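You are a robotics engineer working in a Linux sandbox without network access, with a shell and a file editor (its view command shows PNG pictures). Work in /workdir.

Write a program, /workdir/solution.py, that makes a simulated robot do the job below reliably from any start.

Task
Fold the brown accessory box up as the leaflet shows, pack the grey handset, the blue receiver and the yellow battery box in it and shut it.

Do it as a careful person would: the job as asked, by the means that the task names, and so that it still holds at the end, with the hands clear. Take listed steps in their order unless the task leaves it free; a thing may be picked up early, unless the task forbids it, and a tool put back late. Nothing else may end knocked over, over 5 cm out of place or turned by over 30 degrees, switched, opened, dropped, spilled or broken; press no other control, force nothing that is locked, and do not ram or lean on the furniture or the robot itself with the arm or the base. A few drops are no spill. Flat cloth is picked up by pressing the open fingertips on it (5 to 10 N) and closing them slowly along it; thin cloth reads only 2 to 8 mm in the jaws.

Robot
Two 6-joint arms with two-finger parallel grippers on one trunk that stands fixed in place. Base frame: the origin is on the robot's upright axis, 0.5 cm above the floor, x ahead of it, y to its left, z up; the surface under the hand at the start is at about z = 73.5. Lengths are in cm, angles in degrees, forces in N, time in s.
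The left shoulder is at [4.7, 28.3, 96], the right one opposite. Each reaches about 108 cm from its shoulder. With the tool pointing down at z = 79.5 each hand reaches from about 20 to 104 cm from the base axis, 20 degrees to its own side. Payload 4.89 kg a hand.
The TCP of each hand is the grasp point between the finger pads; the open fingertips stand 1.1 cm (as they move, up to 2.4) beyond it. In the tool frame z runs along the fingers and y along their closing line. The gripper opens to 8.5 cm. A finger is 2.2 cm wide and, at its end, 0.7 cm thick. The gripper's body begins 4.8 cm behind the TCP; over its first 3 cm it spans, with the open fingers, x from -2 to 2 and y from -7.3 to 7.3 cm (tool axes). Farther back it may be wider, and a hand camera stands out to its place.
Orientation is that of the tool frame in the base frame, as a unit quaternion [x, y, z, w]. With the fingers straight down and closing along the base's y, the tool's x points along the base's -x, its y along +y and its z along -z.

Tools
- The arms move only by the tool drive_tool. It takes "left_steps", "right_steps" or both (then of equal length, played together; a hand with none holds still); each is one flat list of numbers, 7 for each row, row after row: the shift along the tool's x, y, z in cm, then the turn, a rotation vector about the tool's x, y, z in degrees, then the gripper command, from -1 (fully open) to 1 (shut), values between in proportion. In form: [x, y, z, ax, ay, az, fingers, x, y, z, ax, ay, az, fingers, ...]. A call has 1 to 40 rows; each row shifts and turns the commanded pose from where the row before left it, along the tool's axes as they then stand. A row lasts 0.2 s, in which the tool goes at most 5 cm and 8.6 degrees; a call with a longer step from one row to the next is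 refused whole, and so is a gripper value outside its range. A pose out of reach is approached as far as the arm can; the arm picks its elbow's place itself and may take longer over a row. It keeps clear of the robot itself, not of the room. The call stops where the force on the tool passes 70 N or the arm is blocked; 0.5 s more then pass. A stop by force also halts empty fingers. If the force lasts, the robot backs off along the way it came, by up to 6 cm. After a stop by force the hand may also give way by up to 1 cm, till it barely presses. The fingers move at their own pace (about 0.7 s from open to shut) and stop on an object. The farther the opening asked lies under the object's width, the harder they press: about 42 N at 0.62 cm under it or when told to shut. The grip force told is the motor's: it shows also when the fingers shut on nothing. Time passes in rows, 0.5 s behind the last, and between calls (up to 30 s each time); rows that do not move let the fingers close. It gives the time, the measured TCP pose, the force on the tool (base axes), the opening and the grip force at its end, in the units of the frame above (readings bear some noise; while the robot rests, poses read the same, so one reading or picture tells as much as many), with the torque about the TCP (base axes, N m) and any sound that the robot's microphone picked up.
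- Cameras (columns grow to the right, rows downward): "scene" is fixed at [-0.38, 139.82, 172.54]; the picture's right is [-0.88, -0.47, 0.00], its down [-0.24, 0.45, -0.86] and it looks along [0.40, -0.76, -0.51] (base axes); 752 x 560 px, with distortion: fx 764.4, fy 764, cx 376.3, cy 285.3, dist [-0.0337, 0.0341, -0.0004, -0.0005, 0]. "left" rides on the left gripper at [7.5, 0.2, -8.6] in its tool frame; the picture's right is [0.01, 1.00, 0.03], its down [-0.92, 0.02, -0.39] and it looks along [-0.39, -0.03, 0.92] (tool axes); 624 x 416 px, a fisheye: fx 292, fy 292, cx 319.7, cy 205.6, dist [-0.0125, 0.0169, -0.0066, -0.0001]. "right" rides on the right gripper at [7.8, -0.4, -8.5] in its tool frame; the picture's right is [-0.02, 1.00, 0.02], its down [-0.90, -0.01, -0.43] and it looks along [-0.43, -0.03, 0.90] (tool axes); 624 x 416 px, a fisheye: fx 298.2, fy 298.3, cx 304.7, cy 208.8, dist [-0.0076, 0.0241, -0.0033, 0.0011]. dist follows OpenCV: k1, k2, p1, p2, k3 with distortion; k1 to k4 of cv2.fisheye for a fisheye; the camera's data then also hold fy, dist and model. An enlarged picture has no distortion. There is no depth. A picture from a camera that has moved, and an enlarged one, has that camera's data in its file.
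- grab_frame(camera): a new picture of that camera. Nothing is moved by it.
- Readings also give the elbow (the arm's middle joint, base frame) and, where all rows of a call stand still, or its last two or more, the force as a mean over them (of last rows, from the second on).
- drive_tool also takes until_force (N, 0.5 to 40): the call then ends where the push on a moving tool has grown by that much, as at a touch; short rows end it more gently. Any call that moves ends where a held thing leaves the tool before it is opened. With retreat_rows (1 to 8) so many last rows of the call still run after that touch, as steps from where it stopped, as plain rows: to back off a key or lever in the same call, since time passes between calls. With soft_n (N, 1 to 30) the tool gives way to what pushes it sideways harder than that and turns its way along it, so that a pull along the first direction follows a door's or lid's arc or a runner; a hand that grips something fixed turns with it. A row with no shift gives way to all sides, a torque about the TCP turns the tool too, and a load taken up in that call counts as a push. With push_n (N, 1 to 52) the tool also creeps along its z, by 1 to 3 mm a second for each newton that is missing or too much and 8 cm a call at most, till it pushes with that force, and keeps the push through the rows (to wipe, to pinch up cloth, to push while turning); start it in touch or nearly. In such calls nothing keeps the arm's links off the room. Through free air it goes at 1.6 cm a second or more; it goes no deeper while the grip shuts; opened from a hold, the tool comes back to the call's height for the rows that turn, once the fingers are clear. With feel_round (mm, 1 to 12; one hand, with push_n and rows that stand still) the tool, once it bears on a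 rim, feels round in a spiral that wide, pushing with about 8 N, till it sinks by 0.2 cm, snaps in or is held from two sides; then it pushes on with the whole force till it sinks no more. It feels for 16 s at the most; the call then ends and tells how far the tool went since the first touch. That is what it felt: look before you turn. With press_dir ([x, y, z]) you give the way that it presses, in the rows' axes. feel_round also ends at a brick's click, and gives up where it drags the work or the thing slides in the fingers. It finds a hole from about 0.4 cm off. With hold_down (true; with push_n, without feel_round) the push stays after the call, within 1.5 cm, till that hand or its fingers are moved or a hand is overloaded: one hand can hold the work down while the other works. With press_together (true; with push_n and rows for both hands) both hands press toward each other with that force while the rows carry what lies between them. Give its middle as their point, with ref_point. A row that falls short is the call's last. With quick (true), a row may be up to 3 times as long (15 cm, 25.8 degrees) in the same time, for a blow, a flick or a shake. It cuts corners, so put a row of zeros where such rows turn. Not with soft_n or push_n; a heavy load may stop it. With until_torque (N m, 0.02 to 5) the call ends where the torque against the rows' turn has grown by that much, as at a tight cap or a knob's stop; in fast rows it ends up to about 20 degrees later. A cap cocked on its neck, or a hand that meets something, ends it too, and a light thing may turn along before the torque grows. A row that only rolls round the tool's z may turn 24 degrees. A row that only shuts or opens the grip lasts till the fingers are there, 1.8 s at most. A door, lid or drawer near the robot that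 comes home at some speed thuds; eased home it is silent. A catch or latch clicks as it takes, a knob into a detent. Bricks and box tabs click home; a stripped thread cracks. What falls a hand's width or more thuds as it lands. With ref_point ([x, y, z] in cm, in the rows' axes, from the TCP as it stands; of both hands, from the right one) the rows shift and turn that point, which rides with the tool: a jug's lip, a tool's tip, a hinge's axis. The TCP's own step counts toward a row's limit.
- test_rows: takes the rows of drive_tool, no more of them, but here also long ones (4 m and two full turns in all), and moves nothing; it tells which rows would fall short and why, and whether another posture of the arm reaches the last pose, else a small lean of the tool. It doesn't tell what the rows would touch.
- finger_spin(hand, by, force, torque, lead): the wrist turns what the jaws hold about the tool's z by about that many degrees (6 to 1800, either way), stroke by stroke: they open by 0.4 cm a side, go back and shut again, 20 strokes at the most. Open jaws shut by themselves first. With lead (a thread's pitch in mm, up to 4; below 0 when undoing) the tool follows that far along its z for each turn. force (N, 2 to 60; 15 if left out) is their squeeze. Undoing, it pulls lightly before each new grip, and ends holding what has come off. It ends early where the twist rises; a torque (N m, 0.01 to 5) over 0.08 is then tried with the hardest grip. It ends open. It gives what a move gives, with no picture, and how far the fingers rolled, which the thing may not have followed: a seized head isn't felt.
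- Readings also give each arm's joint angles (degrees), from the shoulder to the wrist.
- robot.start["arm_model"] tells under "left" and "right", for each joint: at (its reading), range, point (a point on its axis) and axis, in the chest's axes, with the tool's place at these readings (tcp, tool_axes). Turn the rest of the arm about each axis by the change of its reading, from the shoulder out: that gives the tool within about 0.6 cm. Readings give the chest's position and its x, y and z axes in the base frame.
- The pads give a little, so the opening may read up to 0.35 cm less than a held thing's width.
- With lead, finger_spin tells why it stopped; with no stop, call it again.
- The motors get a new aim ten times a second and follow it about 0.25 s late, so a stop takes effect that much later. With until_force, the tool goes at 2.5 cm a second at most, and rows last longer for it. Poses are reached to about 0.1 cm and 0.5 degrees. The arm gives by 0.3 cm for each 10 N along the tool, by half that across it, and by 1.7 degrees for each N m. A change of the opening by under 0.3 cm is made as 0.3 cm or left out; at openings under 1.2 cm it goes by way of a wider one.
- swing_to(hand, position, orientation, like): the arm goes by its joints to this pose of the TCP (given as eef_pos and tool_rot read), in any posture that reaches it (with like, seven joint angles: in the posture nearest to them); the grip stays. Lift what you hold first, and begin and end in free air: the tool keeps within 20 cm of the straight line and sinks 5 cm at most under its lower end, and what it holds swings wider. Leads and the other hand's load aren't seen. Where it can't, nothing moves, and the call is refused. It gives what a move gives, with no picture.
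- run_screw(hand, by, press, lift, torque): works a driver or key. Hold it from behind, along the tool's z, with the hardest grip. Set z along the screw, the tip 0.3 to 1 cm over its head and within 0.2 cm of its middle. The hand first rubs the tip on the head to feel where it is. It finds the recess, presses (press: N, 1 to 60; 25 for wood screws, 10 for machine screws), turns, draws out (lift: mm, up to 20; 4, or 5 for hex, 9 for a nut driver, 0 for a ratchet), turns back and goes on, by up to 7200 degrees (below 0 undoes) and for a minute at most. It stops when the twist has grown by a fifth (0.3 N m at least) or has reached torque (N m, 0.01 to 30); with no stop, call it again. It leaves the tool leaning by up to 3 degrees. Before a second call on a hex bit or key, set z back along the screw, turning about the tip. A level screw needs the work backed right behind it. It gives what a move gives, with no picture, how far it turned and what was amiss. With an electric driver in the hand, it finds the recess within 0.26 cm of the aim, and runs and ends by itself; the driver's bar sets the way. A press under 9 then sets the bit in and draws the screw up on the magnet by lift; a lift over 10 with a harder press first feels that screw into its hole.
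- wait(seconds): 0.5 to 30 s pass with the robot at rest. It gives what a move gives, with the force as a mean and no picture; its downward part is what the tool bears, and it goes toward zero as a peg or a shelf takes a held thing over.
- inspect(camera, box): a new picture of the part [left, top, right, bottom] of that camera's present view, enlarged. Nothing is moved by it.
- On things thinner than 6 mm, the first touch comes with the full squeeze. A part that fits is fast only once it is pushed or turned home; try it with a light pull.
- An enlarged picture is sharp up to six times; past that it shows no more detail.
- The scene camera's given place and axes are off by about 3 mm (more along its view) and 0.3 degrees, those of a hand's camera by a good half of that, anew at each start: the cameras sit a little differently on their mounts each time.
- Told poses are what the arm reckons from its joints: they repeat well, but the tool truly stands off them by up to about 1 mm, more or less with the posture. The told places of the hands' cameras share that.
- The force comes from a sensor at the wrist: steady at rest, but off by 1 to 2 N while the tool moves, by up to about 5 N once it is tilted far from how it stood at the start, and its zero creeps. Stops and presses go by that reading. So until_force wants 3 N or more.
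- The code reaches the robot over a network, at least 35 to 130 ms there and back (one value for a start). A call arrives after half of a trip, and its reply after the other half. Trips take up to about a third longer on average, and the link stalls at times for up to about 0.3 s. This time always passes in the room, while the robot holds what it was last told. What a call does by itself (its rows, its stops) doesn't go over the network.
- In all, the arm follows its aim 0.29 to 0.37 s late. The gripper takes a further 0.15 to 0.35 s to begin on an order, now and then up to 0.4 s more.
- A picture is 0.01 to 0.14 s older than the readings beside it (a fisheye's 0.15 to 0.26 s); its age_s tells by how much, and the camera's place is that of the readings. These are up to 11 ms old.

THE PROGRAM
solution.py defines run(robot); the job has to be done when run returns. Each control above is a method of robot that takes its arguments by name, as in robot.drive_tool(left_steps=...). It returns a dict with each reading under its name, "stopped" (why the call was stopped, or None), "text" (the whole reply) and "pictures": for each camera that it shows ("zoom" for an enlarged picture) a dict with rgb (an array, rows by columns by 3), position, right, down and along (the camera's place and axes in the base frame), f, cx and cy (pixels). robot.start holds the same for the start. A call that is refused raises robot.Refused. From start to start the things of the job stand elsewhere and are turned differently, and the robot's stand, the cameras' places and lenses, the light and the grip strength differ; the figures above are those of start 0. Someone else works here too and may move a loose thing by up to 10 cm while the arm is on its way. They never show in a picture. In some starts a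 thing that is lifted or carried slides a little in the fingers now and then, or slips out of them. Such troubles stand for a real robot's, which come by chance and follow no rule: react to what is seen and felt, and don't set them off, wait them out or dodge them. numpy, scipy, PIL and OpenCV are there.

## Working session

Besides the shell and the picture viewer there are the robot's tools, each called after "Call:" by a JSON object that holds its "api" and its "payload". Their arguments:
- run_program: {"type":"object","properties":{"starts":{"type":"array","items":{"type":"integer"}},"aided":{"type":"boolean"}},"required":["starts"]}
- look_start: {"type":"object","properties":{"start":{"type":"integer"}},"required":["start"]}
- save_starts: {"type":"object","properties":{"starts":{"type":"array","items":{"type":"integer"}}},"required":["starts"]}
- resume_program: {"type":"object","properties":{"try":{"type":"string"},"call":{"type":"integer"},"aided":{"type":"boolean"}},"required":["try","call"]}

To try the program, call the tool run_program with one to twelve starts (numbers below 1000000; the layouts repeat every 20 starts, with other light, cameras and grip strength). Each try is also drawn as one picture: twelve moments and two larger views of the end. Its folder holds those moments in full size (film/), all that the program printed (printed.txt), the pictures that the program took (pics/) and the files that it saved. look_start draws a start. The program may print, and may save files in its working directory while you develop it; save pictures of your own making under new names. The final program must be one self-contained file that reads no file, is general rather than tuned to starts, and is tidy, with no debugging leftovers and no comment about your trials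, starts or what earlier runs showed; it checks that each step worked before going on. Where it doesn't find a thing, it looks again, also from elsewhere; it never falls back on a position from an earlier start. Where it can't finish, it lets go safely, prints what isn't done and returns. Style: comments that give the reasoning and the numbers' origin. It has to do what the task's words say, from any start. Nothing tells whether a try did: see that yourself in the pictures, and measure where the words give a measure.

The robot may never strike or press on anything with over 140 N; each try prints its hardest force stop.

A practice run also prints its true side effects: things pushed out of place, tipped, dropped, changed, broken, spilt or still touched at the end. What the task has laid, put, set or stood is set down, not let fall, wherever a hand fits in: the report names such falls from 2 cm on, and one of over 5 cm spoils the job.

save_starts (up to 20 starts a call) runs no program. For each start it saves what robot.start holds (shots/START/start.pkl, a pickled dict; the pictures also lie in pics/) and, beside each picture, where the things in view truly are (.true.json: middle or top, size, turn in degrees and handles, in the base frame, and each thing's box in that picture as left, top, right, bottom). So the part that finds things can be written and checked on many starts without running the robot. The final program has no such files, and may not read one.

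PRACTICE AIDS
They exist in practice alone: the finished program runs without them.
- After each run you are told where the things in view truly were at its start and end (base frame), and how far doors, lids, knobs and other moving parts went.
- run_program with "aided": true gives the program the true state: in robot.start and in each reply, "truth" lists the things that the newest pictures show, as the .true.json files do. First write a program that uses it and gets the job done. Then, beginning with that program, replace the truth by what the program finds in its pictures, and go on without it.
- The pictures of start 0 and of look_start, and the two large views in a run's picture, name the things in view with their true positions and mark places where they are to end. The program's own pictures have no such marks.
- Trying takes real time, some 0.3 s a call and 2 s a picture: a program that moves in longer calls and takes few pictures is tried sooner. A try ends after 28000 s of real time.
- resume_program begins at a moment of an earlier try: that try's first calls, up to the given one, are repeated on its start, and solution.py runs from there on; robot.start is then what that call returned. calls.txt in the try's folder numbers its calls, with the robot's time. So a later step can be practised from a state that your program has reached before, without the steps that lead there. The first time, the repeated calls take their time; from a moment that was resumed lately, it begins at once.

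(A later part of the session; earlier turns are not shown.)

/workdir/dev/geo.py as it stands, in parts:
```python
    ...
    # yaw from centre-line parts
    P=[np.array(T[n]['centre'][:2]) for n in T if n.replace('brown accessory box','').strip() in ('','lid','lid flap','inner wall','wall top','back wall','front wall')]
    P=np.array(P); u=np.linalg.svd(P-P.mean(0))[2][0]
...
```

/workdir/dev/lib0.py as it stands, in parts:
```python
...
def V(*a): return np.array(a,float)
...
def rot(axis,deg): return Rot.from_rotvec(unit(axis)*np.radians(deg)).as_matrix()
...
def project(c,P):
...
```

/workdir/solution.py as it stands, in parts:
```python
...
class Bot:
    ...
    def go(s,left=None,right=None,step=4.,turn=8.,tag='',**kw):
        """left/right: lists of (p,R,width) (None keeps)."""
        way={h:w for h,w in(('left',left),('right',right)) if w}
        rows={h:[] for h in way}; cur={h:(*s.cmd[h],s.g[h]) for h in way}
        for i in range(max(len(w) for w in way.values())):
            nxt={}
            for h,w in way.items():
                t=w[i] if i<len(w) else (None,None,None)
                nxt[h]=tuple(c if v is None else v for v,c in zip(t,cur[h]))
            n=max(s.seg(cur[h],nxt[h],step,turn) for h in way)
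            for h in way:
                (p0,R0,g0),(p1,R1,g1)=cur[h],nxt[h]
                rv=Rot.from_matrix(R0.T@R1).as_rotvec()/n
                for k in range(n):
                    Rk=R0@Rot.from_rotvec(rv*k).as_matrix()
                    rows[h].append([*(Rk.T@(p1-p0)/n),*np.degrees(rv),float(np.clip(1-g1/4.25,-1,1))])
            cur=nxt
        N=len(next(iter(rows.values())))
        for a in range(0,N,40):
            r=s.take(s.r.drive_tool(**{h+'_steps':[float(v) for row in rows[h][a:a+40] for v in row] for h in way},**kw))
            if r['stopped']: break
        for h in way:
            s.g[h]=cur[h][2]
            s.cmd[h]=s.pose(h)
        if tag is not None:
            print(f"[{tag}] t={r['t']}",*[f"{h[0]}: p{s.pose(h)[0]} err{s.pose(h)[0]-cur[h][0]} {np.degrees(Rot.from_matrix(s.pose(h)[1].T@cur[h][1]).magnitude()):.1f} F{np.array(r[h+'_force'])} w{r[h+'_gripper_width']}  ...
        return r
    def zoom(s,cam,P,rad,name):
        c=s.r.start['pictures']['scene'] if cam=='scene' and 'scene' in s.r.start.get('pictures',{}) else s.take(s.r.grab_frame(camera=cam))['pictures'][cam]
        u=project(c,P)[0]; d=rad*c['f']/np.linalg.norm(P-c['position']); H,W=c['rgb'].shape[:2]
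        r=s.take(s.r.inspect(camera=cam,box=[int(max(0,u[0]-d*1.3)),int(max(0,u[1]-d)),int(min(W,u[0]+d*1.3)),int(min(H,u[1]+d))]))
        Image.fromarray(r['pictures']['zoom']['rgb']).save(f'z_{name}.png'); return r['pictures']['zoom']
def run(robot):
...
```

```bash
cd /workdir; cat runs/003*/printed.txt | cut -c1-600; ls runs/003*/pics
```

```text
[] t=2.3 l: p[72.01 25.01 95.02] err[0.01 0.01 0.02] 0.1 F[-0.5  0.1  0. ] w8.53 g0.1 r: p[71.98 -0.96 95.03] err[-0.02  0.04  0.03] 0.3 F[-0.7  0.2  0.2] w8.53 g0.0 
dict_keys(['stopped', 'text', 't', 'left_eef_pos', 'left_tool_rot', 'left_force', 'left_wrist_torque', 'left_gripper_width', 'left_grasp_force', 'left_joint angles', 'left_elbow', 'right_eef_pos', 'right_tool_rot', 'right_force', 'right_wrist_torque', 'right_gripper_width', 'right_grasp_force', 'right_joint angles', 'right_elbow', "left joints allow a turn about the tool's z of", "right joints allow a turn about the tool's z of", 'chest position', 'chest axes', 'truth', 'pictures'])
t: 2.3
left_eef_pos: [72.01, 25.01, 95.02]
left_tool_rot: [0.0, 0.996, -0.001, -0.087]
left_force: [-0.5, 0.1, 0.0]
left_wrist_torque: [-0.04, -0.06, 0.02]
left_gripper_width: 8.53
left_grasp_force: 0.1
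left_joint angles: [2.8, 33.5, 0.0, 72.6, 96.1, 89.4, 2.8]
left_elbow: [29.39, 40.11, 131.39]
right_eef_pos: [71.98, -0.96, 95.03]
right_tool_rot: [0.0, 0.996, -0.003, -0.087]
right_force: [-0.7, 0.2, 0.2]
right_wrist_torque: [-0.05, -0.1, 0.02]
right_gripper_width: 8.53
right_grasp_force: 0.0
right_joint angles: [20.9, 47.7, 0.0, 48.3, 86.5, 86.7, 20.6]
right_elbow: [35.08, -30.1, 124.62]
left joints allow a turn about the tool's z of: [170.0, -170.0]
right joints allow a turn about the tool's z of: [150.0, -190.0]
chest position: [-0.01, -0.01, 96.0]
chest axes: [[1.0, 0.0, 0.0001], [0.0, 1.0, 0.0001], [-0.0001, -0.0001, 1.0]]
dict_keys([]) [{'name': 'brown accessory box', 'centre': [74.5, 9.1, 73.8], 'size': [17.3, 16.3, 0.3], 'yaw': -1.0, 'tilt': 0, 'foot_top_z': [73.6, 73.9]}, {'name': 'grey handset', 'centre': [68.2, -25.8, 74.6], 'size': [4.0, 11.0, 1.9], 'yaw': -11.0, 'tilt': 0, 'foot_top_z': [73.6, 75.5]}, {'name': 'brown accessory box inside', 'top': [74.5, 9.3, 73.9], 'size': [14.6, 12.6], 'yaw': -1.0}, {'name': 'blue receiver', 'centre': [62.7, -39.6, 74.9], 'size': [4.2, 9.5, 2.5], 'yaw': -161.0, 'tilt': 0, 'foot_top_z': [73.6, 76.1]}, {'name': 'yellow battery box', 'centre': [84.4, 48.9, 74.4], 'size': [
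[] t=4.7 l: p[ 55.03  40.02 104.99] err[ 0.03  0.02 -0.01] 0.5 F[ 0.2 -0.5  0.8] w8.53 g0.1 r: p[80.05  2.06 87.99] err[ 0.05  0.06 -0.01] 0.4 F[-0.2  0.3  0.1] w8.53 g0.0 
[] t=6.0 l: p[ 53.58  42.21 104.99] err[  8.58 -12.79  -0.01] 0.4 F[-0.5 -0.9 -0.6] w8.53 g0.1 r: p[79.89  4.44 87.96] err[ -0.11 -23.56  -0.04] 0.5 F[-0.8  0.1  0.9] w8.53 g0.0 
[] t=9.2 r: p[ 54.99 -15.09 100.06] err[-0.01 -0.09  0.06] 0.3 F[0.1 0.1 0.5] w8.53 g0.1 
[] t=12.8 l: p[54.85 14.8  88.11] err[-0.15 -0.2   0.11] 0.5 F[-0.3  0.2  0.1] w8.53 g0.1 r: p[ 55.   -11.94  98.04] err[0.   0.06 0.04] 0.2 F[-0.3  0.  -0.1] w8.53 g0.1 
[] t=13.7 l: p[54.86 14.83 88.13] err[0.01 0.03 0.02] 0.2 F[-0.2  0.   0.1] w8.53 g0.0 
[] t=15.7 l: p[54.86 14.83 88.13] err[0. 0. 0.] 0.6 F[-0.3  0.   0.1] w6.03 g0.1 
[] t=17.7 l: p[54.86 14.83 88.13] err[0. 0. 0.] 0.0 F[-0.1  0.1 -0.1] w4.03 g0.0 
[] t=19.5 l: p[54.86 14.83 88.13] err[0. 0. 0.] 0.0 F[0.1 0.1 0.1] w2.03 g0.2 
[] t=21.3 l: p[54.86 14.83 88.13] err[0. 0. 0.] 0.0 F[-0.1  0.2  0.1] w0.0 g30.1 
[] t=24.9 l: p[54.87 14.85 88.14] err[0.01 0.02 0.01] 0.3 F[-0.7 -0.3  0.1] w0.0 g30.7 
[] t=28.9 l: p[62.05 -0.02 79.95] err[ 0.05 -0.02 -0.05] 0.4 F[-0.3  0.4  0.3] w0.0 g30.6 r: p[ 55.05 -29.97 100.  ] err[0.05 0.03 0.  ] 0.4 F[-0.4  0.   0.3] w8.53 g0.1 
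[] t=30.6 l: p[74.51  9.16 77.03] err[0.01 0.16 0.03] 0.4 F[-0.7 -0.1 -0.4] w0.0 g30.4 
[] t=32.5 l: p[74.5   9.04 76.22] err[0.   0.04 1.22] 0.3 F[-0.1 -0.2  0.5] w0.0 g31.9 STOP stopped in row 7 (left hand): the force on the tool changed by as much as was asked; the commanded pose now lies on the row's line, as far along as the tool got
t: 32.5
left_eef_pos: [74.5, 9.04, 76.22]
left_tool_rot: [-0.002, 1.0, -0.002, 0.001]
left_force: [-0.1, -0.2, 0.5]
left_wrist_torque: [0.0, -0.04, 0.03]
left_gripper_width: 0.0
left_grasp_force: 31.9
left_joint angles: [15.5, 50.4, 0.0, 74.9, 125.5, 89.8, 15.7]
left_elbow: [37.4, 32.61, 123.09]
right_eef_pos: [54.99, -29.95, 99.97]
right_tool_rot: [0.0, 1.0, -0.003, 0.001]
right_force: [-0.4, 0.1, 0.5]
right_wrist_torque: [0.0, -0.05, -0.01]
right_gripper_width: 8.53
right_grasp_force: 0.1
right_joint angles: [-1.4, 2.8, 0.0, 108.6, 111.5, 90.3, -1.4]
right_elbow: [8.09, -41.4, 138.39]
left joints allow a turn about the tool's z of: [190.0, -160.0]
chest position: [-0.0, 0.0, 96.0]
chest axes: [[1.0, 0.0, 0.0], [0.0, 1.0, 0.0], [0.0, 0.0, 1.0]]
stopped in row 7 (left hand): the force on the tool changed by as much as was asked; the commanded pose now lies on the row's line, as far along as the tool got
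[74.5, 9.04, 76.21] [-1.5, 0.1, 3.8] 33.5
[74.5, 9.04, 76.21] [-2.8, 0.5, 8.3] 34.4
[74.5, 9.04, 76.2] [-3.8, 1.0, 12.4] 35.4
[74.5, 9.04, 76.2] [-4.2, 1.1, 12.3] 36.3
[74.5, 9.04, 76.2] [-3.9, 1.4, 12.4] 37.2
[74.51, 9.04, 76.2] [-4.0, 1.0, 12.5] 38.2
[74.51, 9.04, 76.2] [-4.0, 0.9, 12.2] 39.9
[74.51, 9.04, 76.2] [-4.1, 1.1, 13.0] 40.8
[74.49, 9.02, 78.64] [-0.3, -0.5, 0.0] 41.9
{'stopped': None, 'text': 'left hand would fall short: row 1 (row 1: joint 3 at its end (1 is at the shoulder); short by 62.2 cm and 0.0 degrees; no clear posture reaches the last pose from here)', 'left hand would fall short': 'row 1 (row 1: joint 3 at its end (1 is at the shoulder); short by 62.2 cm and 0.0 degrees; no clear posture reaches the last pose from here)', 'truth': [{'name': 'brown accessory box', 'centre': [74.5, 9.1, 73.8], 'size': [17.3, 16.3, 0.3], 'yaw': -1.0, 'tilt': 0, 'foot_top_z': [73.6, 73.9]}, {'name': 'grey handset', 'centre': [68.2, -25.8, 74.6], 'size': [4.0, 11.0, 1
000_left.json
000_left.png
000_right.json
000_right.png
000_scene.json
000_scene.png
003_right.json
003_right.png
004_zoom.json
004_zoom.png
007_right.json
007_right.png
008_zoom.json
008_zoom.png
013_right.json
013_right.png
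014_zoom.json
014_zoom.png
016_right.json
016_right.png
017_zoom.json
017_zoom.png
019_right.json
019_right.png
021_zoom.json
021_zoom.png
023_right.json
023_right.png
024_zoom.json
024_zoom.png
026_right.json
026_right.png
027_zoom.json
027_zoom.png
030_right.json
030_right.png
031_zoom.json
031_zoom.png
```

```bash
cd /workdir; cat > dev/mont.py <<'EOF'
import sys
from PIL import Image, ImageDraw
cols=int(sys.argv[1]); sc=float(sys.argv[2]); fs=sys.argv[3:]
ims=[Image.open(f).convert('RGB') for f in fs]
w=int(max(i.width for i in ims)*sc); h=int(max(i.height for i in ims)*sc)
W=Image.new('RGB',(w*cols,h*((len(fs)+cols-1)//cols)))
for k,(i,f) in enumerate(zip(ims,fs)):
    i=i.resize((int(i.width*sc),int(i.height*sc)),Image.LANCZOS); ImageDraw.Draw(i).text((3,3),f[-40:],fill=(255,255,0))
    W.paste(i,(k%cols*w,k//cols*h))
W.save('/tmp/a.png')
EOF
cd runs/003*; cat calls.txt | head -8; python3 ../../dev/mont.py 3 1 z_w8.5.png z_w6.png z_w4.png z_w2.png z_w0.png z_side.png
```

```text
1 2.3 s drive_tool
2 4.7 s drive_tool
3 4.8 s grab_frame
4 5.0 s inspect
5 6.0 s drive_tool
6 6.2 s grab_frame
7 6.3 s inspect
8 9.2 s drive_tool
```

View /tmp/a.png

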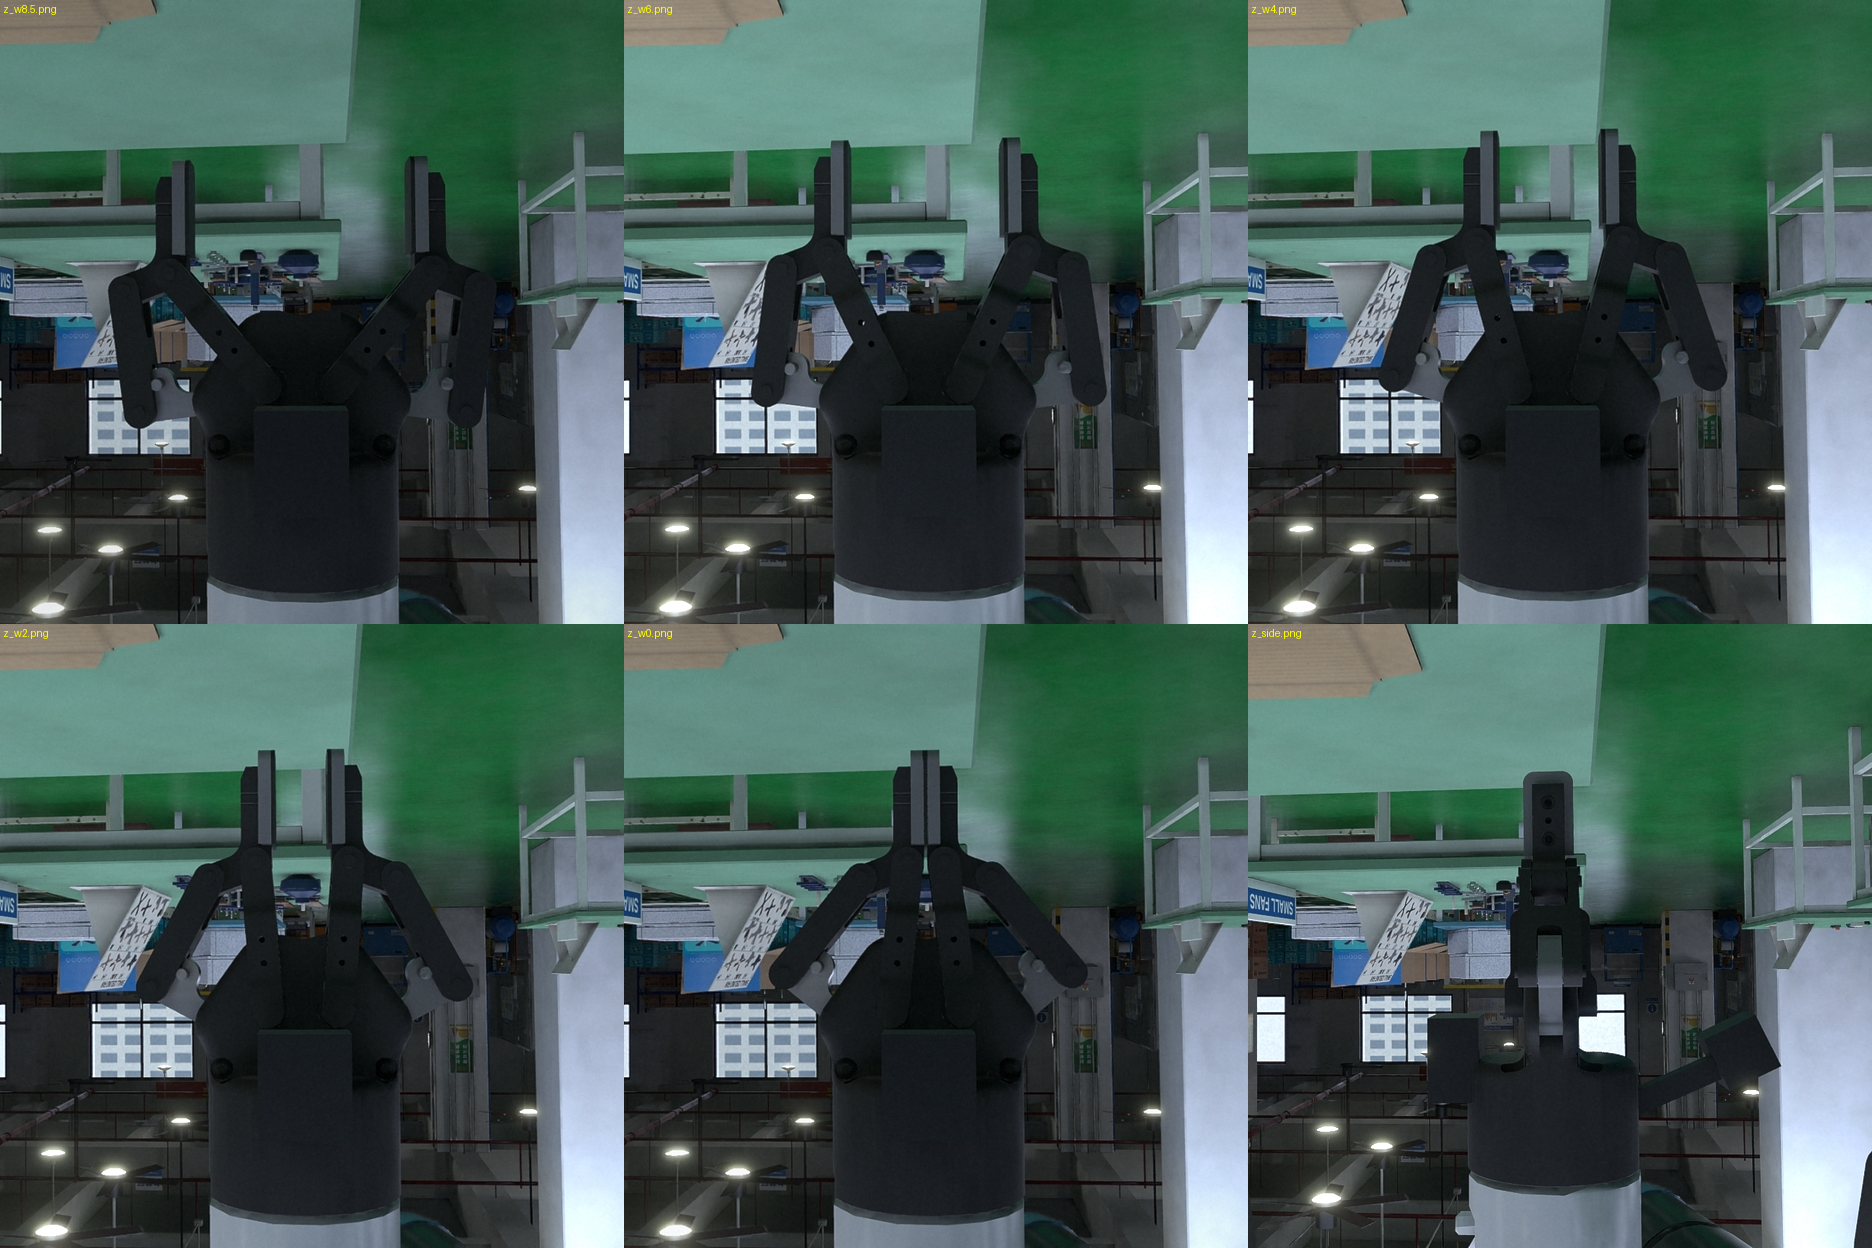

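```bash
cd /workdir; cat > dev/rect.py <<'EOF'
import sys; sys.path.insert(0,'/workdir/dev')
from lib0 import *
def load(p):
    c=json.load(open(p+'.json')); c={k:(np.array(v) if isinstance(v,list) else v) for k,v in c.items()}; c['rgb']=np.array(Image.open(p+'.png').convert('RGB')); return c
def rect(c,o,R,xr,yr,s):
    xs=np.arange(xr[0],xr[1],1/s); ys=np.arange(yr[0],yr[1],1/s)
    gx,gy=np.meshgrid(xs,ys,indexing='ij'); P=o+gx[...,None]*R[:,0]+gy[...,None]*R[:,1]
    u=project(c,P).astype(np.float32); return cv2.remap(c['rgb'],u[...,0],u[...,1],cv2.INTER_CUBIC)
if __name__=='__main__':
    out=[]
    for p in ('runs/003_start4/pics/004_zoom','runs/002_start4/pics/007_zoom'):
        im=rect(load(p),V(74.5,9.13,73.92),rot(Z,-1.2),(-14,14),(-19,32),30)
        for x in range(-14,14):
            for y in range(-19,32):
                cv2.circle(im,((y+19)*30,(x+14)*30),2 if x%5==0 and y%5==0 else 0,(255,0,0) if x%5==0 and y%5==0 else (0,0,255),-1)
        out.append(im)
    Image.fromarray(np.vstack(out)).save('/tmp/a.png')
EOF
python3 dev/rect.py
```

```text
(no output)
```

View /tmp/a.png

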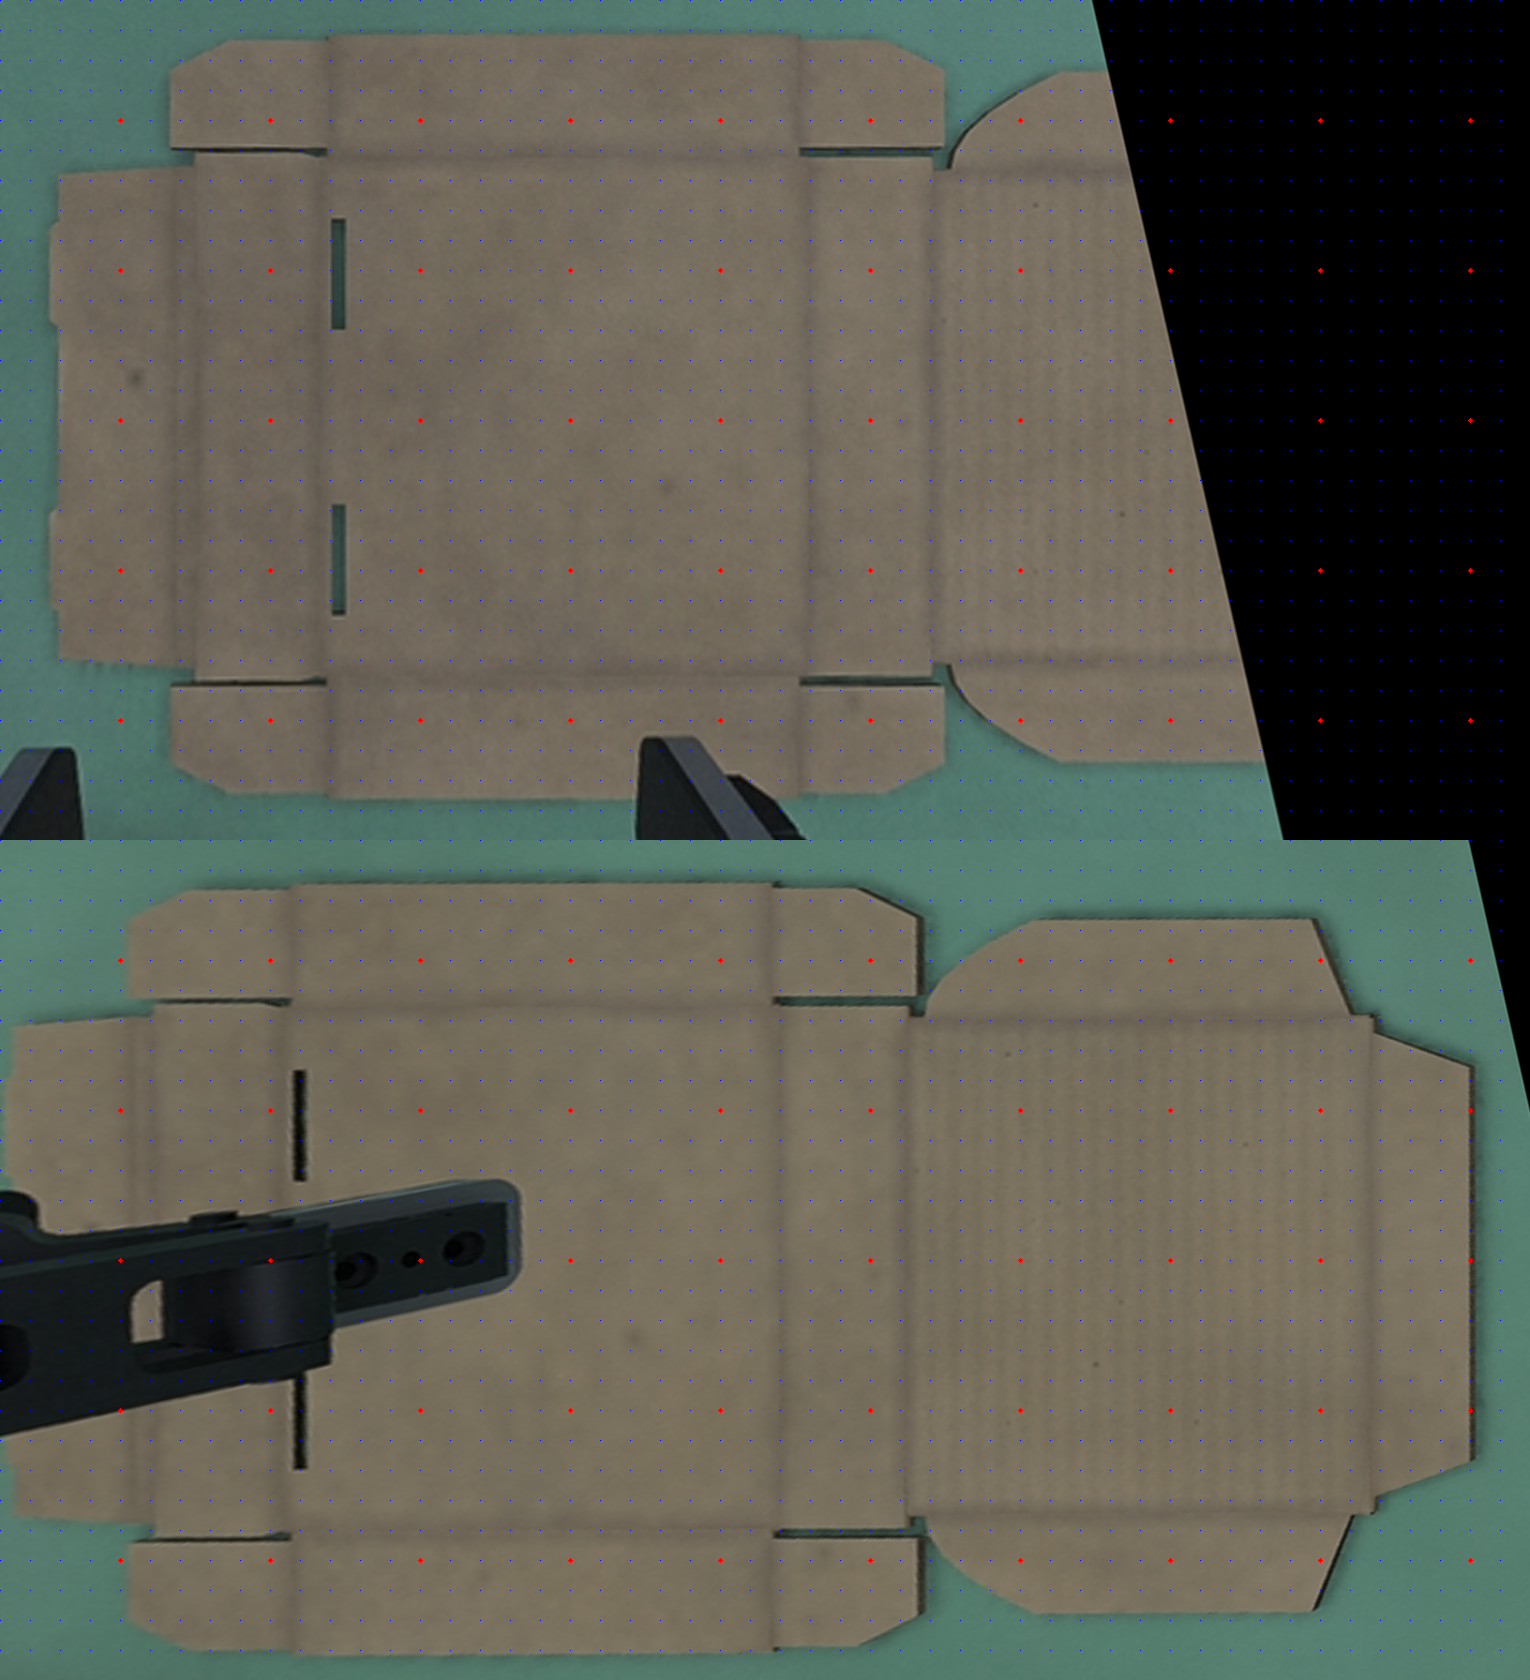

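```bash
cd /workdir; cat > dev/lib0.py <<'EOF'
import numpy as np, json, cv2, builtins
from PIL import Image
from scipy.spatial.transform import Rotation as Rot, Slerp
np.set_printoptions(precision=2,suppress=True,linewidth=200)
def log(*a):
    with open('log.txt','a') as f: print(*a,file=f)
def V(*a): return np.array(a,float)
def unit(v): v=np.asarray(v,float); return v/np.linalg.norm(v)
def rot(axis,deg): return Rot.from_rotvec(unit(axis)*np.radians(deg)).as_matrix()
def frame(z,x):
    z=unit(z); x=np.asarray(x,float); x=unit(x-z*(x@z)); return np.column_stack([x,np.cross(z,x),z])
def sind(a): return np.sin(np.radians(a))
def cosd(a): return np.cos(np.radians(a))
X,Y,Z=np.eye(3)
DOWN=frame(-Z,-X)
def ext(w): return 2.32-5.7*(1-np.sqrt(1-((w/2-.52)/5.7)**2))
def project(c,P):
    P=np.atleast_2d(P)-np.array(c['position']); 
    q=np.stack([P@c['right'],P@c['down'],P@c['along']],-1)
    m=c.get('model'); d=c.get('dist')
    if m=='fisheye':
        r=np.hypot(q[...,0],q[...,1])+1e-9; th=np.arctan2(r,q[...,2]); t2=th*th
        k=th*(1+t2*(d[0]+t2*(d[1]+t2*(d[2]+t2*d[3]))))/r; x,y=q[...,0]*k,q[...,1]*k
    else:
        x,y=q[...,0]/q[...,2],q[...,1]/q[...,2]
        if d is not None:
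            r2=x*x+y*y; k=1+r2*(d[0]+r2*(d[1]+r2*d[4]))
            x,y=x*k+2*d[2]*x*y+d[3]*(r2+2*x*x),y*k+d[2]*(r2+2*y*y)+2*d[3]*x*y
    return np.stack([c['f']*x+c['cx'],c.get('fy',c['f'])*y+c['cy']],-1)
SHORT={'left side':'LS','right side':'RS','left front ear':'LF','right front ear':'RF','left back ear':'LB','right back ear':'RB','front wall':'FW','wall top':'WT','inner wall':'IW','back wall':'BW','lid':'LID','left lid wing':'LW','right lid wing':'RW','lid flap':'FL'}
class Bot:
    def __init__(s,robot):
        s.r=robot; s.last=robot.start; s.T={}; s.n=-1; s.take(robot.start)
        s.cmd={h:s.pose(h) for h in('left','right')}
        s.g={h:s.last[h+'_gripper_width'] if s.last[h+'_grasp_force']<5 else 0. for h in('left','right')}
        s.scene=None
    def take(s,r):
        s.n+=1
        if 'left_eef_pos' in r: s.last=r
        s.now={}
        for t in r.get('truth') or []:
            k=t['name'].replace('brown accessory box','').strip() or 'box'; s.T[k]=t; s.now[k]=t
        return r
    def ang(s):
        b=s.T.get('box',{})
        return f"box{b.get('centre')} y{b.get('yaw')} t{b.get('tilt')} "+' '.join(f"{v}{s.now[k]['now']:.0f}" if k in s.now else v+'?' for k,v in SHORT.items() if k not in s.now or abs(s.now[k]['now'])>.5)
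    def pose(s,h): return np.array(s.last[h+'_eef_pos']),Rot.from_quat(s.last[h+'_tool_rot']).as_matrix()
    def seg(s,a,b,step,turn):
        n=max(np.linalg.norm(b[0]-a[0])/step,np.degrees(Rot.from_matrix(a[1].T@b[1]).magnitude())/turn)
        return max(1,int(np.ceil(n-1e-6)))
    def go(s,left=None,right=None,step=4.,turn=8.,tag='',**kw):
        """left/right: lists of (p,R,width) (None keeps)."""
        way={h:w for h,w in(('left',left),('right',right)) if w}
        rows={h:[] for h in way}; cur={h:(*s.cmd[h],s.g[h]) for h in way}
        for i in range(max(len(w) for w in way.values())):
            nxt={}
            for h,w in way.items():
                t=w[i] if i<len(w) else (None,None,None)
                nxt[h]=tuple(c if v is None else v for v,c in zip(t,cur[h]))
            n=max(s.seg(cur[h],nxt[h],step,turn) for h in way)
            for h in way:
                (p0,R0,g0),(p1,R1,g1)=cur[h],nxt[h]
                rv=Rot.from_matrix(R0.T@R1).as_rotvec()/n
                for k in range(n):
                    Rk=R0@Rot.from_rotvec(rv*k).as_matrix()
                    rows[h].append([*(Rk.T@(p1-p0)/n),*np.degrees(rv),float(np.clip(1-g1/4.25,-1,1))])
            cur=nxt
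        N=len(next(iter(rows.values())))
        for a in range(0,N,40):
            r=s.take(s.r.drive_tool(**{h+'_steps':[float(v) for row in rows[h][a:a+40] for v in row] for h in way},**kw))
            extra=r['text'].split('chest axes')[-1].split('\n',1)[1:]
            if r['stopped'] or 'short' in r['text']: break
        for h in way:
            s.g[h]=cur[h][2]
            s.cmd[h]=s.pose(h) if r['stopped'] or 'short' in r['text'] or 'push_n' in kw or 'soft_n' in kw else cur[h][:2]
        if tag is not None:
            log(f"{s.n}[{tag}] t={r['t']}",*[f"{h[0]}: "+(f"e{s.pose(h)[0]-cur[h][0]} " if h in way else '')+f"F{np.array(r[h+'_force'])} w{r[h+'_gripper_width']}" for h in ('left','right') if h in way or np.linalg.norm(r[h+'_force'])>3],s.ang(),*[e[:300] for e in extra])
        return r
    def wait(s,t):
        s.take(s.r.wait(seconds=t)); log(s.n,'wait',t,s.ang())
    def zoom(s,cam,P,rad,name):
        if cam=='scene' and s.scene is not None: c=s.scene
        else: c=s.take(s.r.grab_frame(camera=cam))['pictures'][cam]
        if cam=='scene': s.scene=c
        u=project(c,P)[0]; d=rad*c['f']/np.linalg.norm(P-c['position']); H,W=c['rgb'].shape[:2]
        r=s.take(s.r.inspect(camera=cam,box=[int(max(0,u[0]-d*1.3)),int(max(0,u[1]-d)),int(min(W,u[0]+d*1.3)),int(min(H,u[1]+d))]))
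        Image.fromarray(r['pictures']['zoom']['rgb']).save(f'z_{name}.png'); log(s.n,'zoom',name,s.ang()); return r['pictures']['zoom']
EOF
cat > dev/e2.py <<'EOF'
def run(robot):
    b=Bot(robot)
    O=V(74.5,9.13,73.61); RB=rot(Z,-1.2)
    def tip(p,R=DOWN,w=0,off=V(0,0,0)):
        R=RB@R; return (O+RB@V(*p)-R@(V(0,0,ext(w))+off),R,w)
    RH=rot(X,-30)@DOWN
    b.go(left=[tip((-3,6,5),RH)],right=[tip((-14.8,-12,10))])
    b.go(left=[tip((-3,6,1),RH)])
    b.go(left=[tip((-3,6,-.1),RH)],step=.3,tag='hold')
    RL=rot(X,10)@DOWN
    RL=DOWN
    e=V(-1.1,0,0)
    b.go(right=[tip((-13.5,-5,2),RL,0,e),tip((-13.5,-5,.5),RL,0,e),tip((-13.5,-5,.1),RL,0,e)],step=2)
    b.zoom('scene',O+V(-8,0,3),14,'a')
    for x in (-12.9,-12.7,-12.5,-12.35):
        b.go(right=[tip((x,-5,.1),RL,0,e)],tag=f'x{x}')
    def arc(a,r): return tip((-8.65-r*cosd(a),-5,.1+r*sind(a)),RL,0,e)
    for a in (10,20,30,45):
        b.go(right=[arc(a-5,3.7),arc(a,3.7)],tag=f'a{a}')
    b.zoom('scene',O+V(-8,0,3),14,'b')
    for x,z in ((-10.4,2.6),(-8.8,2.6),(-7.8,2.6),(-6.8,2.6),(-6.2,2.2),(-5.8,1.5)):
        b.go(right=[tip((x-1,-5,2.6),RL,0,e),tip((x,-5,z),RL,0,e),(None,)*3,(None,)*3],tag=f'push{x}',step=.5)
        b.go(right=[tip((x-1,-5,2.6),RL,0,e),tip((-11,-5,2.6),RL,0,e),tip((-12.2,-5,.5),RL,0,e)],tag='back',step=1)
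    b.wait(10); b.wait(20)
    b.zoom('scene',O+V(-8,0,3),14,'c')
EOF
cat dev/lib0.py dev/e2.py > solution.py
```

```text
(no output)
```

Call:
{"api": "run_program", "payload": {"starts": [4], "aided": true}}

```text
start 4: the program ran to its end; ended at 81 s after 30 calls; force stops 0; side effects: rk box is still touched; picture: runs/004_start4/film.png
truly, at the start (base frame, cm): brown accessory box middle [74.5, 9.1, 73.8], turned -1.0 degrees; grey handset middle [68.2, -25.8, 74.6], turned -11.0 degrees; brown accessory box inside top [74.5, 9.3, 73.9], turned -1.0 degrees; blue receiver middle [62.7, -39.6, 74.9], turned -161.0 degrees; yellow battery box middle [84.4, 48.9, 74.4], turned 133.0 degrees; brown accessory box left lid wing middle [65.1, 29.5, 73.8], turned to 0.0 degrees (shut 90.0, open 0.0); brown accessory box lid flap middle [75.1, 38.3, 73.8], turned to 0.0 degrees (shut 90.0, open 0.0); brown accessory box lid middle [74.9, 29.1, 73.8], turned to 0.0 degrees (shut 90.0, open 0.0); brown accessory box left back ear middle [64.0, 19.5, 73.8], turned to 0.0 degrees (shut 90.0, open 0.0); brown accessory box right lid wing middle [84.6, 29.1, 73.8], turned to 0.0 degrees (shut 90.0, open 0.0); brown accessory box back wall middle [74.7, 19.4, 73.8], turned to -0.0 degrees (shut 90.0, open 0.0); brown accessory box left front ear middle [63.6, -1.0, 73.8], turned to -0.0 degrees (shut 90.0, open 0.0); brown accessory box right back ear middle [85.4, 19.1, 73.8], turned to 0.0 degrees (shut 90.0, open 0.0); brown accessory box inner wall middle [74.2, -5.8, 73.8], turned to 0.0 degrees (shut 90.0, open 0.0); brown accessory box wall top middle [74.2, -3.5, 73.8], turned to 0.0 degrees (shut 90.0, open 0.0); brown accessory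 box left side middle [63.8, 9.4, 73.8], turned to 0.0 degrees (shut 90.0, open 0.0)
truly, at the end (base frame, cm): brown accessory box middle [74.7, 9.2, 73.8], turned -1.0 degrees; grey handset middle [68.2, -25.8, 74.6], turned -11.0 degrees; brown accessory box inside top [74.7, 9.3, 73.9], turned -1.0 degrees; blue receiver middle [62.7, -39.6, 74.9], turned -161.0 degrees; yellow battery box middle [84.4, 48.9, 74.4], turned 133.0 degrees; brown accessory box back wall middle [74.8, 19.4, 73.8], turned to 0.0 degrees (shut 90.0, open 0.0); brown accessory box left side middle [63.9, 9.3, 73.8], turned to 0.6 degrees (shut 90.0, open 0.0); brown accessory box left front ear middle [63.8, -1.1, 73.8], turned to -0.0 degrees (shut 90.0, open 0.0); brown accessory box left back ear middle [64.1, 19.5, 73.8], turned to 0.0 degrees (shut 90.0, open 0.0); brown accessory box lid middle [74.9, 29.1, 73.8], turned to -0.0 degrees (shut 90.0, open 0.0); brown accessory box right back ear middle [85.5, 19.2, 73.8], turned to 0.0 degrees (shut 90.0, open 0.0); brown accessory box left lid wing middle [65.1, 29.5, 73.8], turned to 0.0 degrees (shut 90.0, open 0.0); brown accessory box front wall middle [74.5, -1.1, 73.8], turned to -0.0 degrees (shut 90.0, open 0.0); brown accessory box right side middle [85.4, 9.0, 73.8], turned to 0.0 degrees (shut 90.0, open 0.0); brown accessory box wall top middle [74.5, -3.4, 73.8], turned to -0.0 degrees (shut 90.0, open 0.0); brown accessory box inner wall middle [74.5, -5.8, 73.8], turned to -0.0 degrees (shut 90.0, open 0.0)
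truly, parts that move: brown accessory box left lid wing turns from 90 (shut) to 0 (open) degrees: 0 at the start, 0 to 0 on the way, 0 at the end; brown accessory box lid flap turns from 90 (shut) to 0 (open) degrees: 0 at the start, 0 to 0 on the way, 0 at the end; brown accessory box lid turns from 90 (shut) to 0 (open) degrees: 0 at the start, 0 to 0 on the way, -0 at the end; brown accessory box left back ear turns from 90 (shut) to 0 (open) degrees: 0 at the start, 0 to 0 on the way, 0 at the end; brown accessory box right lid wing turns from 90 (shut) to 0 (open) degrees: 0 at the start, 0 to 0 on the way, 0 at the end; brown accessory box back wall turns from 90 (shut) to 0 (open) degrees: -0 at the start, -0 to -0 on the way, 0 at the end; brown accessory box left front ear turns from 90 (shut) to 0 (open) degrees: -0 at the start, -0 to -0 on the way, -0 at the end; brown accessory box right back ear turns from 90 (shut) to 0 (open) degrees: 0 at the start, 0 to 0 on the way, 0 at the end
```

```bash
cd /workdir; cd $(ls -d runs/*|tail -1); cat log.txt; python3 ../../dev/mont.py 3 .8 z_*.png
```

```text
1[] t=2.4 l: e[ 0.05  0.02 -0.06] F[-0.4  0.3  0. ] w0.0 r: e[-0.05  0.04  0.  ] F[-0.2 -0.3  0.5] w0.0 box[74.5, 9.1, 73.8] y-1.0 t0 RF? RW? FL?
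2[] t=3.4 l: e[ 0.02  0.02 -0.02] F[-0.5  0.1  0.4] w0.0 box[74.5, 9.1, 73.8] y-1.0 t0 RF? IW? FL?
3[hold] t=4.9 l: e[-0.    0.05  0.52] F[-4.6  0.6 13.4] w0.0 box[74.5, 9.1, 73.8] y-1.0 t0 RF? IW? FL?
4[] t=7.3 l: F[-4.2  0.3 13.3] w0.0 r: e[-0.12  0.04  0.07] F[-0.2  0.3  0.5] w0.0 box[74.5, 9.1, 73.8] y-1.0 t0 RF? RW? FL?
6 zoom a box[74.5, 9.1, 73.8] y-1.0 t0 RF? RW? FL?
7[x-12.9] t=8.7 l: F[-4.2  0.7 13.5] w0.0 r: e[-0.11  0.05  0.12] F[-0.5 -0.1 -0.1] w0.0 box[74.5, 9.1, 73.8] y-1.0 t0 RF? RW? FL?
8[x-12.7] t=9.6 l: F[-3.6  0.4 12.7] w0.0 r: e[-0.05  0.04  0.07] F[-0.4 -0.2  0.3] w0.0 box[74.5, 9.1, 73.8] y-1.0 t0 RF? RW? FL?
9[x-12.5] t=10.6 l: F[-2.9  0.  12.8] w0.0 r: e[-0.14  0.03  0.11] F[-2.5  0.7  0.6] w0.0 box[74.6, 9.1, 73.8] y-1.0 t0 RF? RW? FL?
10[x-12.35] t=11.5 l: F[-2.1  0.1 12.8] w0.0 r: e[-0.25  0.05  0.06] F[-3.9  0.2  1.1] w0.0 box[74.6, 9.1, 73.8] y-1.0 t0 RF? RW? FL?
11[a10] t=12.7 l: F[-1.2  0.2 12.5] w0.0 r: e[-0.07  0.06  0.05] F[-0.4  0.   0.3] w0.0 box[74.7, 9.2, 73.8] y-1.0 t0 LS1 RF? RW? FL?
12[a20] t=13.8 l: F[-1.2  0.3 12.5] w0.0 r: e[-0.02  0.    0.07] F[-0.5 -0.2  0.1] w0.0 box[74.7, 9.2, 73.8] y-1.0 t0 LS1 RF? RW? FL?
13[a30] t=15.0 l: F[-1.   0.3 12.5] w0.0 r: e[-0.07  0.04  0.11] F[-0.9 -0.2  0. ] w0.0 box[74.7, 9.2, 73.8] y-1.0 t0 LS1 RF? RW? FL?
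14[a45] t=16.1 l: F[-1.2  0.5 12.5] w0.0 r: e[-0.08 -0.01  0.06] F[-0.5  0.2 -0.1] w0.0 box[74.7, 9.2, 73.8] y-1.0 t0 LS1 RF? RW? FL?
15 zoom b box[74.7, 9.2, 73.8] y-1.0 t0 LS1 RF? RW? FL?
16[push-10.4] t=18.2 l: F[-1.3  0.1 12.5] w0.0 r: e[-0.05 -0.03  0.13] F[-0.7  0.   0.2] w0.0 box[74.7, 9.2, 73.8] y-1.0 t0 LS1 RF? RW? FL?
17[back] t=19.9 l: F[-0.9  0.3 12.6] w0.0 r: e[-0.1  -0.02  0.13] F[-0.1  0.3  0.4] w0.0 box[74.7, 9.2, 73.8] y-1.0 t0 LS1 RF? RW? FL?
18[push-8.8] t=22.9 l: F[-1.   0.2 12.8] w0.0 r: e[-0.08 -0.01  0.12] F[-0.3 -0.1  0. ] w0.0 box[74.7, 9.2, 73.8] y-1.0 t0 LS1 RF? RW? FL?
19[back] t=24.9 l: F[-0.9  0.4 12.5] w0.0 r: e[-0.12 -0.01  0.1 ] F[-0.4 -0.2  0.8] w0.0 box[74.7, 9.2, 73.8] y-1.0 t0 LS1 RF? RW? FL?
20[push-7.8] t=28.0 l: F[-0.9  0.  12.6] w0.0 r: e[-0.17  0.01  0.08] F[-0.6 -0.2  0.4] w0.0 box[74.7, 9.2, 73.8] y-1.0 t0 LS1 RF? RW? FL?
21[back] t=30.2 l: F[-0.5  0.3 12.6] w0.0 r: e[-0.1   0.06  0.04] F[-0.2 -0.3  0.3] w0.0 box[74.7, 9.2, 73.8] y-1.0 t0 LS1 RF? RW? FL?
22[push-6.8] t=33.7 l: F[-1.1  0.2 12.5] w0.0 r: e[-0.09  0.04  0.06] F[-0.4  0.1 -0.1] w0.0 box[74.7, 9.2, 73.8] y-1.0 t0 LS1 RF? RW? FL?
23[back] t=36.1 l: F[-0.9  0.6 12.2] w0.0 r: e[-0.13  0.03  0.02] F[-0.2 -0.1  0.5] w0.0 box[74.7, 9.2, 73.8] y-1.0 t0 LS1 RF? RW? FL?
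24[push-6.2] t=40.0 l: F[-1.2  0.4 12.5] w0.0 r: e[-0.21  0.03  0.03] F[-0.5 -0.1  0.5] w0.0 box[74.7, 9.2, 73.8] y-1.0 t0 LS1 RF? RW? FL?
25[back] t=42.5 l: F[-0.9  0.3 12.8] w0.0 r: e[-0.19  0.02  0.12] F[-0.5 -0.1  0.3] w0.0 box[74.7, 9.2, 73.8] y-1.0 t0 LS1 RF? RW? FL?
26[push-5.8] t=46.7 l: F[-0.9  0.  12.6] w0.0 r: e[-0.21  0.01  0.  ] F[-0.6 -0.6  0. ] w0.0 box[74.7, 9.2, 73.8] y-1.0 t0 LS1 RF? RW? FL?
27[back] t=49.4 l: F[-1.   0.1 12.5] w0.0 r: e[-0.17  0.03  0.  ] F[ 0.  -0.1  0.6] w0.0 box[74.7, 9.2, 73.8] y-1.0 t0 LS1 RF? RW? FL?
28 wait 10 box[74.7, 9.2, 73.8] y-1.0 t0 LS1 RF? RW? FL?
29 wait 20 box[74.7, 9.2, 73.8] y-1.0 t0 LS1 RF? RW? FL?
30 zoom c box[74.7, 9.2, 73.8] y-1.0 t0 LS1 RF? RW? FL?
```

View /tmp/a.png

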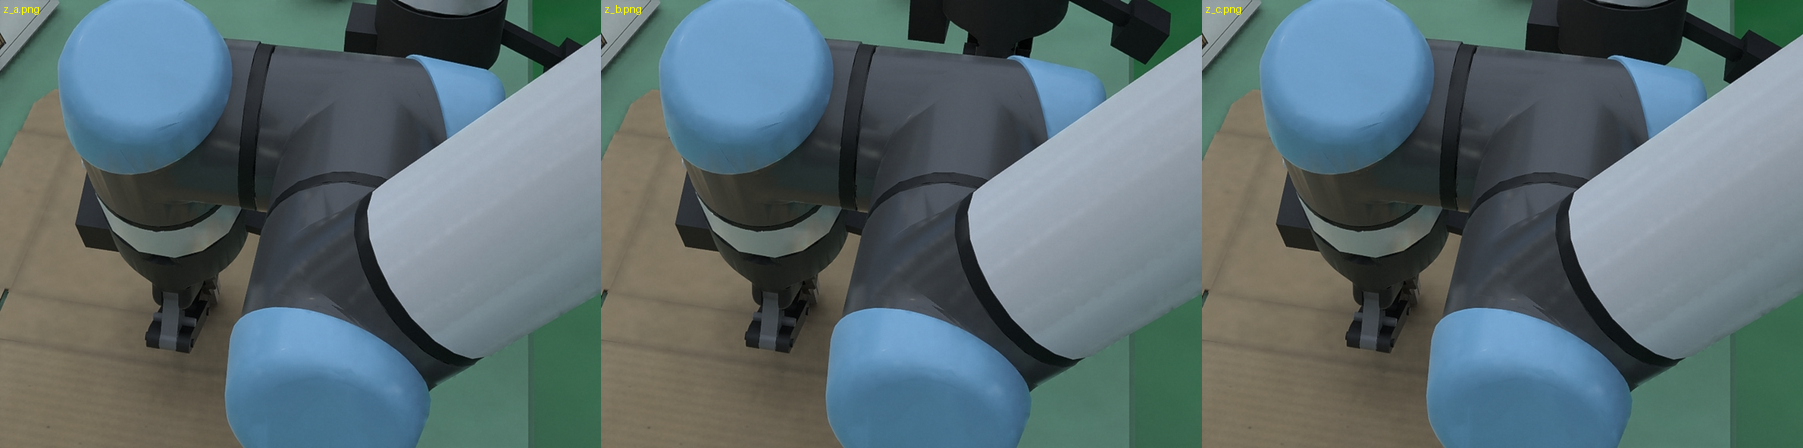

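```bash
cd /workdir; cat > dev/e2.py <<'EOF'
def run(robot):
    b=Bot(robot)
    O=V(74.5,9.13,73.61); RB=rot(Z,-1.2)
    def tip(p,R=DOWN,w=0,off=V(0,0,0)):
        R=RB@R; return (O+RB@V(*p)-R@(V(0,0,ext(w))+off),R,w)
    RH=rot(X,-30)@DOWN
    RL=rot(Y,-6)@frame(-Z,-Y)   # y tool = +x?
    w=8.4
    e=V(0,-w/2*np.sign(RL[0,1]),0)
    b.go(left=[tip((2,6,5),RH)],right=[tip((-14.8,-12,10),RL,w,e)])
    b.go(left=[tip((2,6,1),RH)])
    b.go(left=[tip((2,6,-.8),RH)],step=.4,tag='hold')
    b.go(right=[tip((-13.5,-4,2),RL,w,e),tip((-13.5,-4,.5),RL,w,e),tip((-13.5,-4,.2),RL,w,e)],step=2)
    for z in (.1,0,-.1):
        b.go(right=[tip((-13.3,-4,z),RL,w,e)],tag=f'z{z}')
    for x in (-12.6,-12.3,-12.0):
        b.go(right=[tip((x,-4,0),RL,w,e)],tag=f'x{x}')
    b.zoom('left',O+V(-11,-4,2),5,'a')
    def arc(a,r=4.1,pre=.8): return tip((-8.65-r*cosd(a)+pre,-4,r*sind(a)),RL,w,e)
    for a in (4,8,14,20,30,45):
        b.go(right=[arc(a-3),arc(a)],tag=f'a{a}')
    b.zoom('left',O+V(-11,-4,2),7,'b')
    if b.T['left side']['now']<20: return
    O=V(*b.T['box']['centre'][:2],73.61)
    for x,z in ((-10.4,2.4),(-8.8,2.4),(-7.8,2.4),(-6.8,2.4),(-6.2,2.0),(-5.8,1.3)):
        b.go(right=[tip((x-1,-4,2.4),RL,w,e),tip((x,-4,z),RL,w,e),(None,)*3,(None,)*3],tag=f'push{x}',step=.7)
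        b.go(right=[tip((x-1,-4,2.4),RL,w,e),tip((-11,-4,2.0),RL,w,e),tip((-12.2,-4,.5),RL,w,e)],tag='back',step=1.5)
    b.wait(5); b.wait(10)
    b.zoom('left',O+V(-11,-4,2),9,'c')
EOF
cat dev/lib0.py dev/e2.py > solution.py
```

```text
(no output)
```

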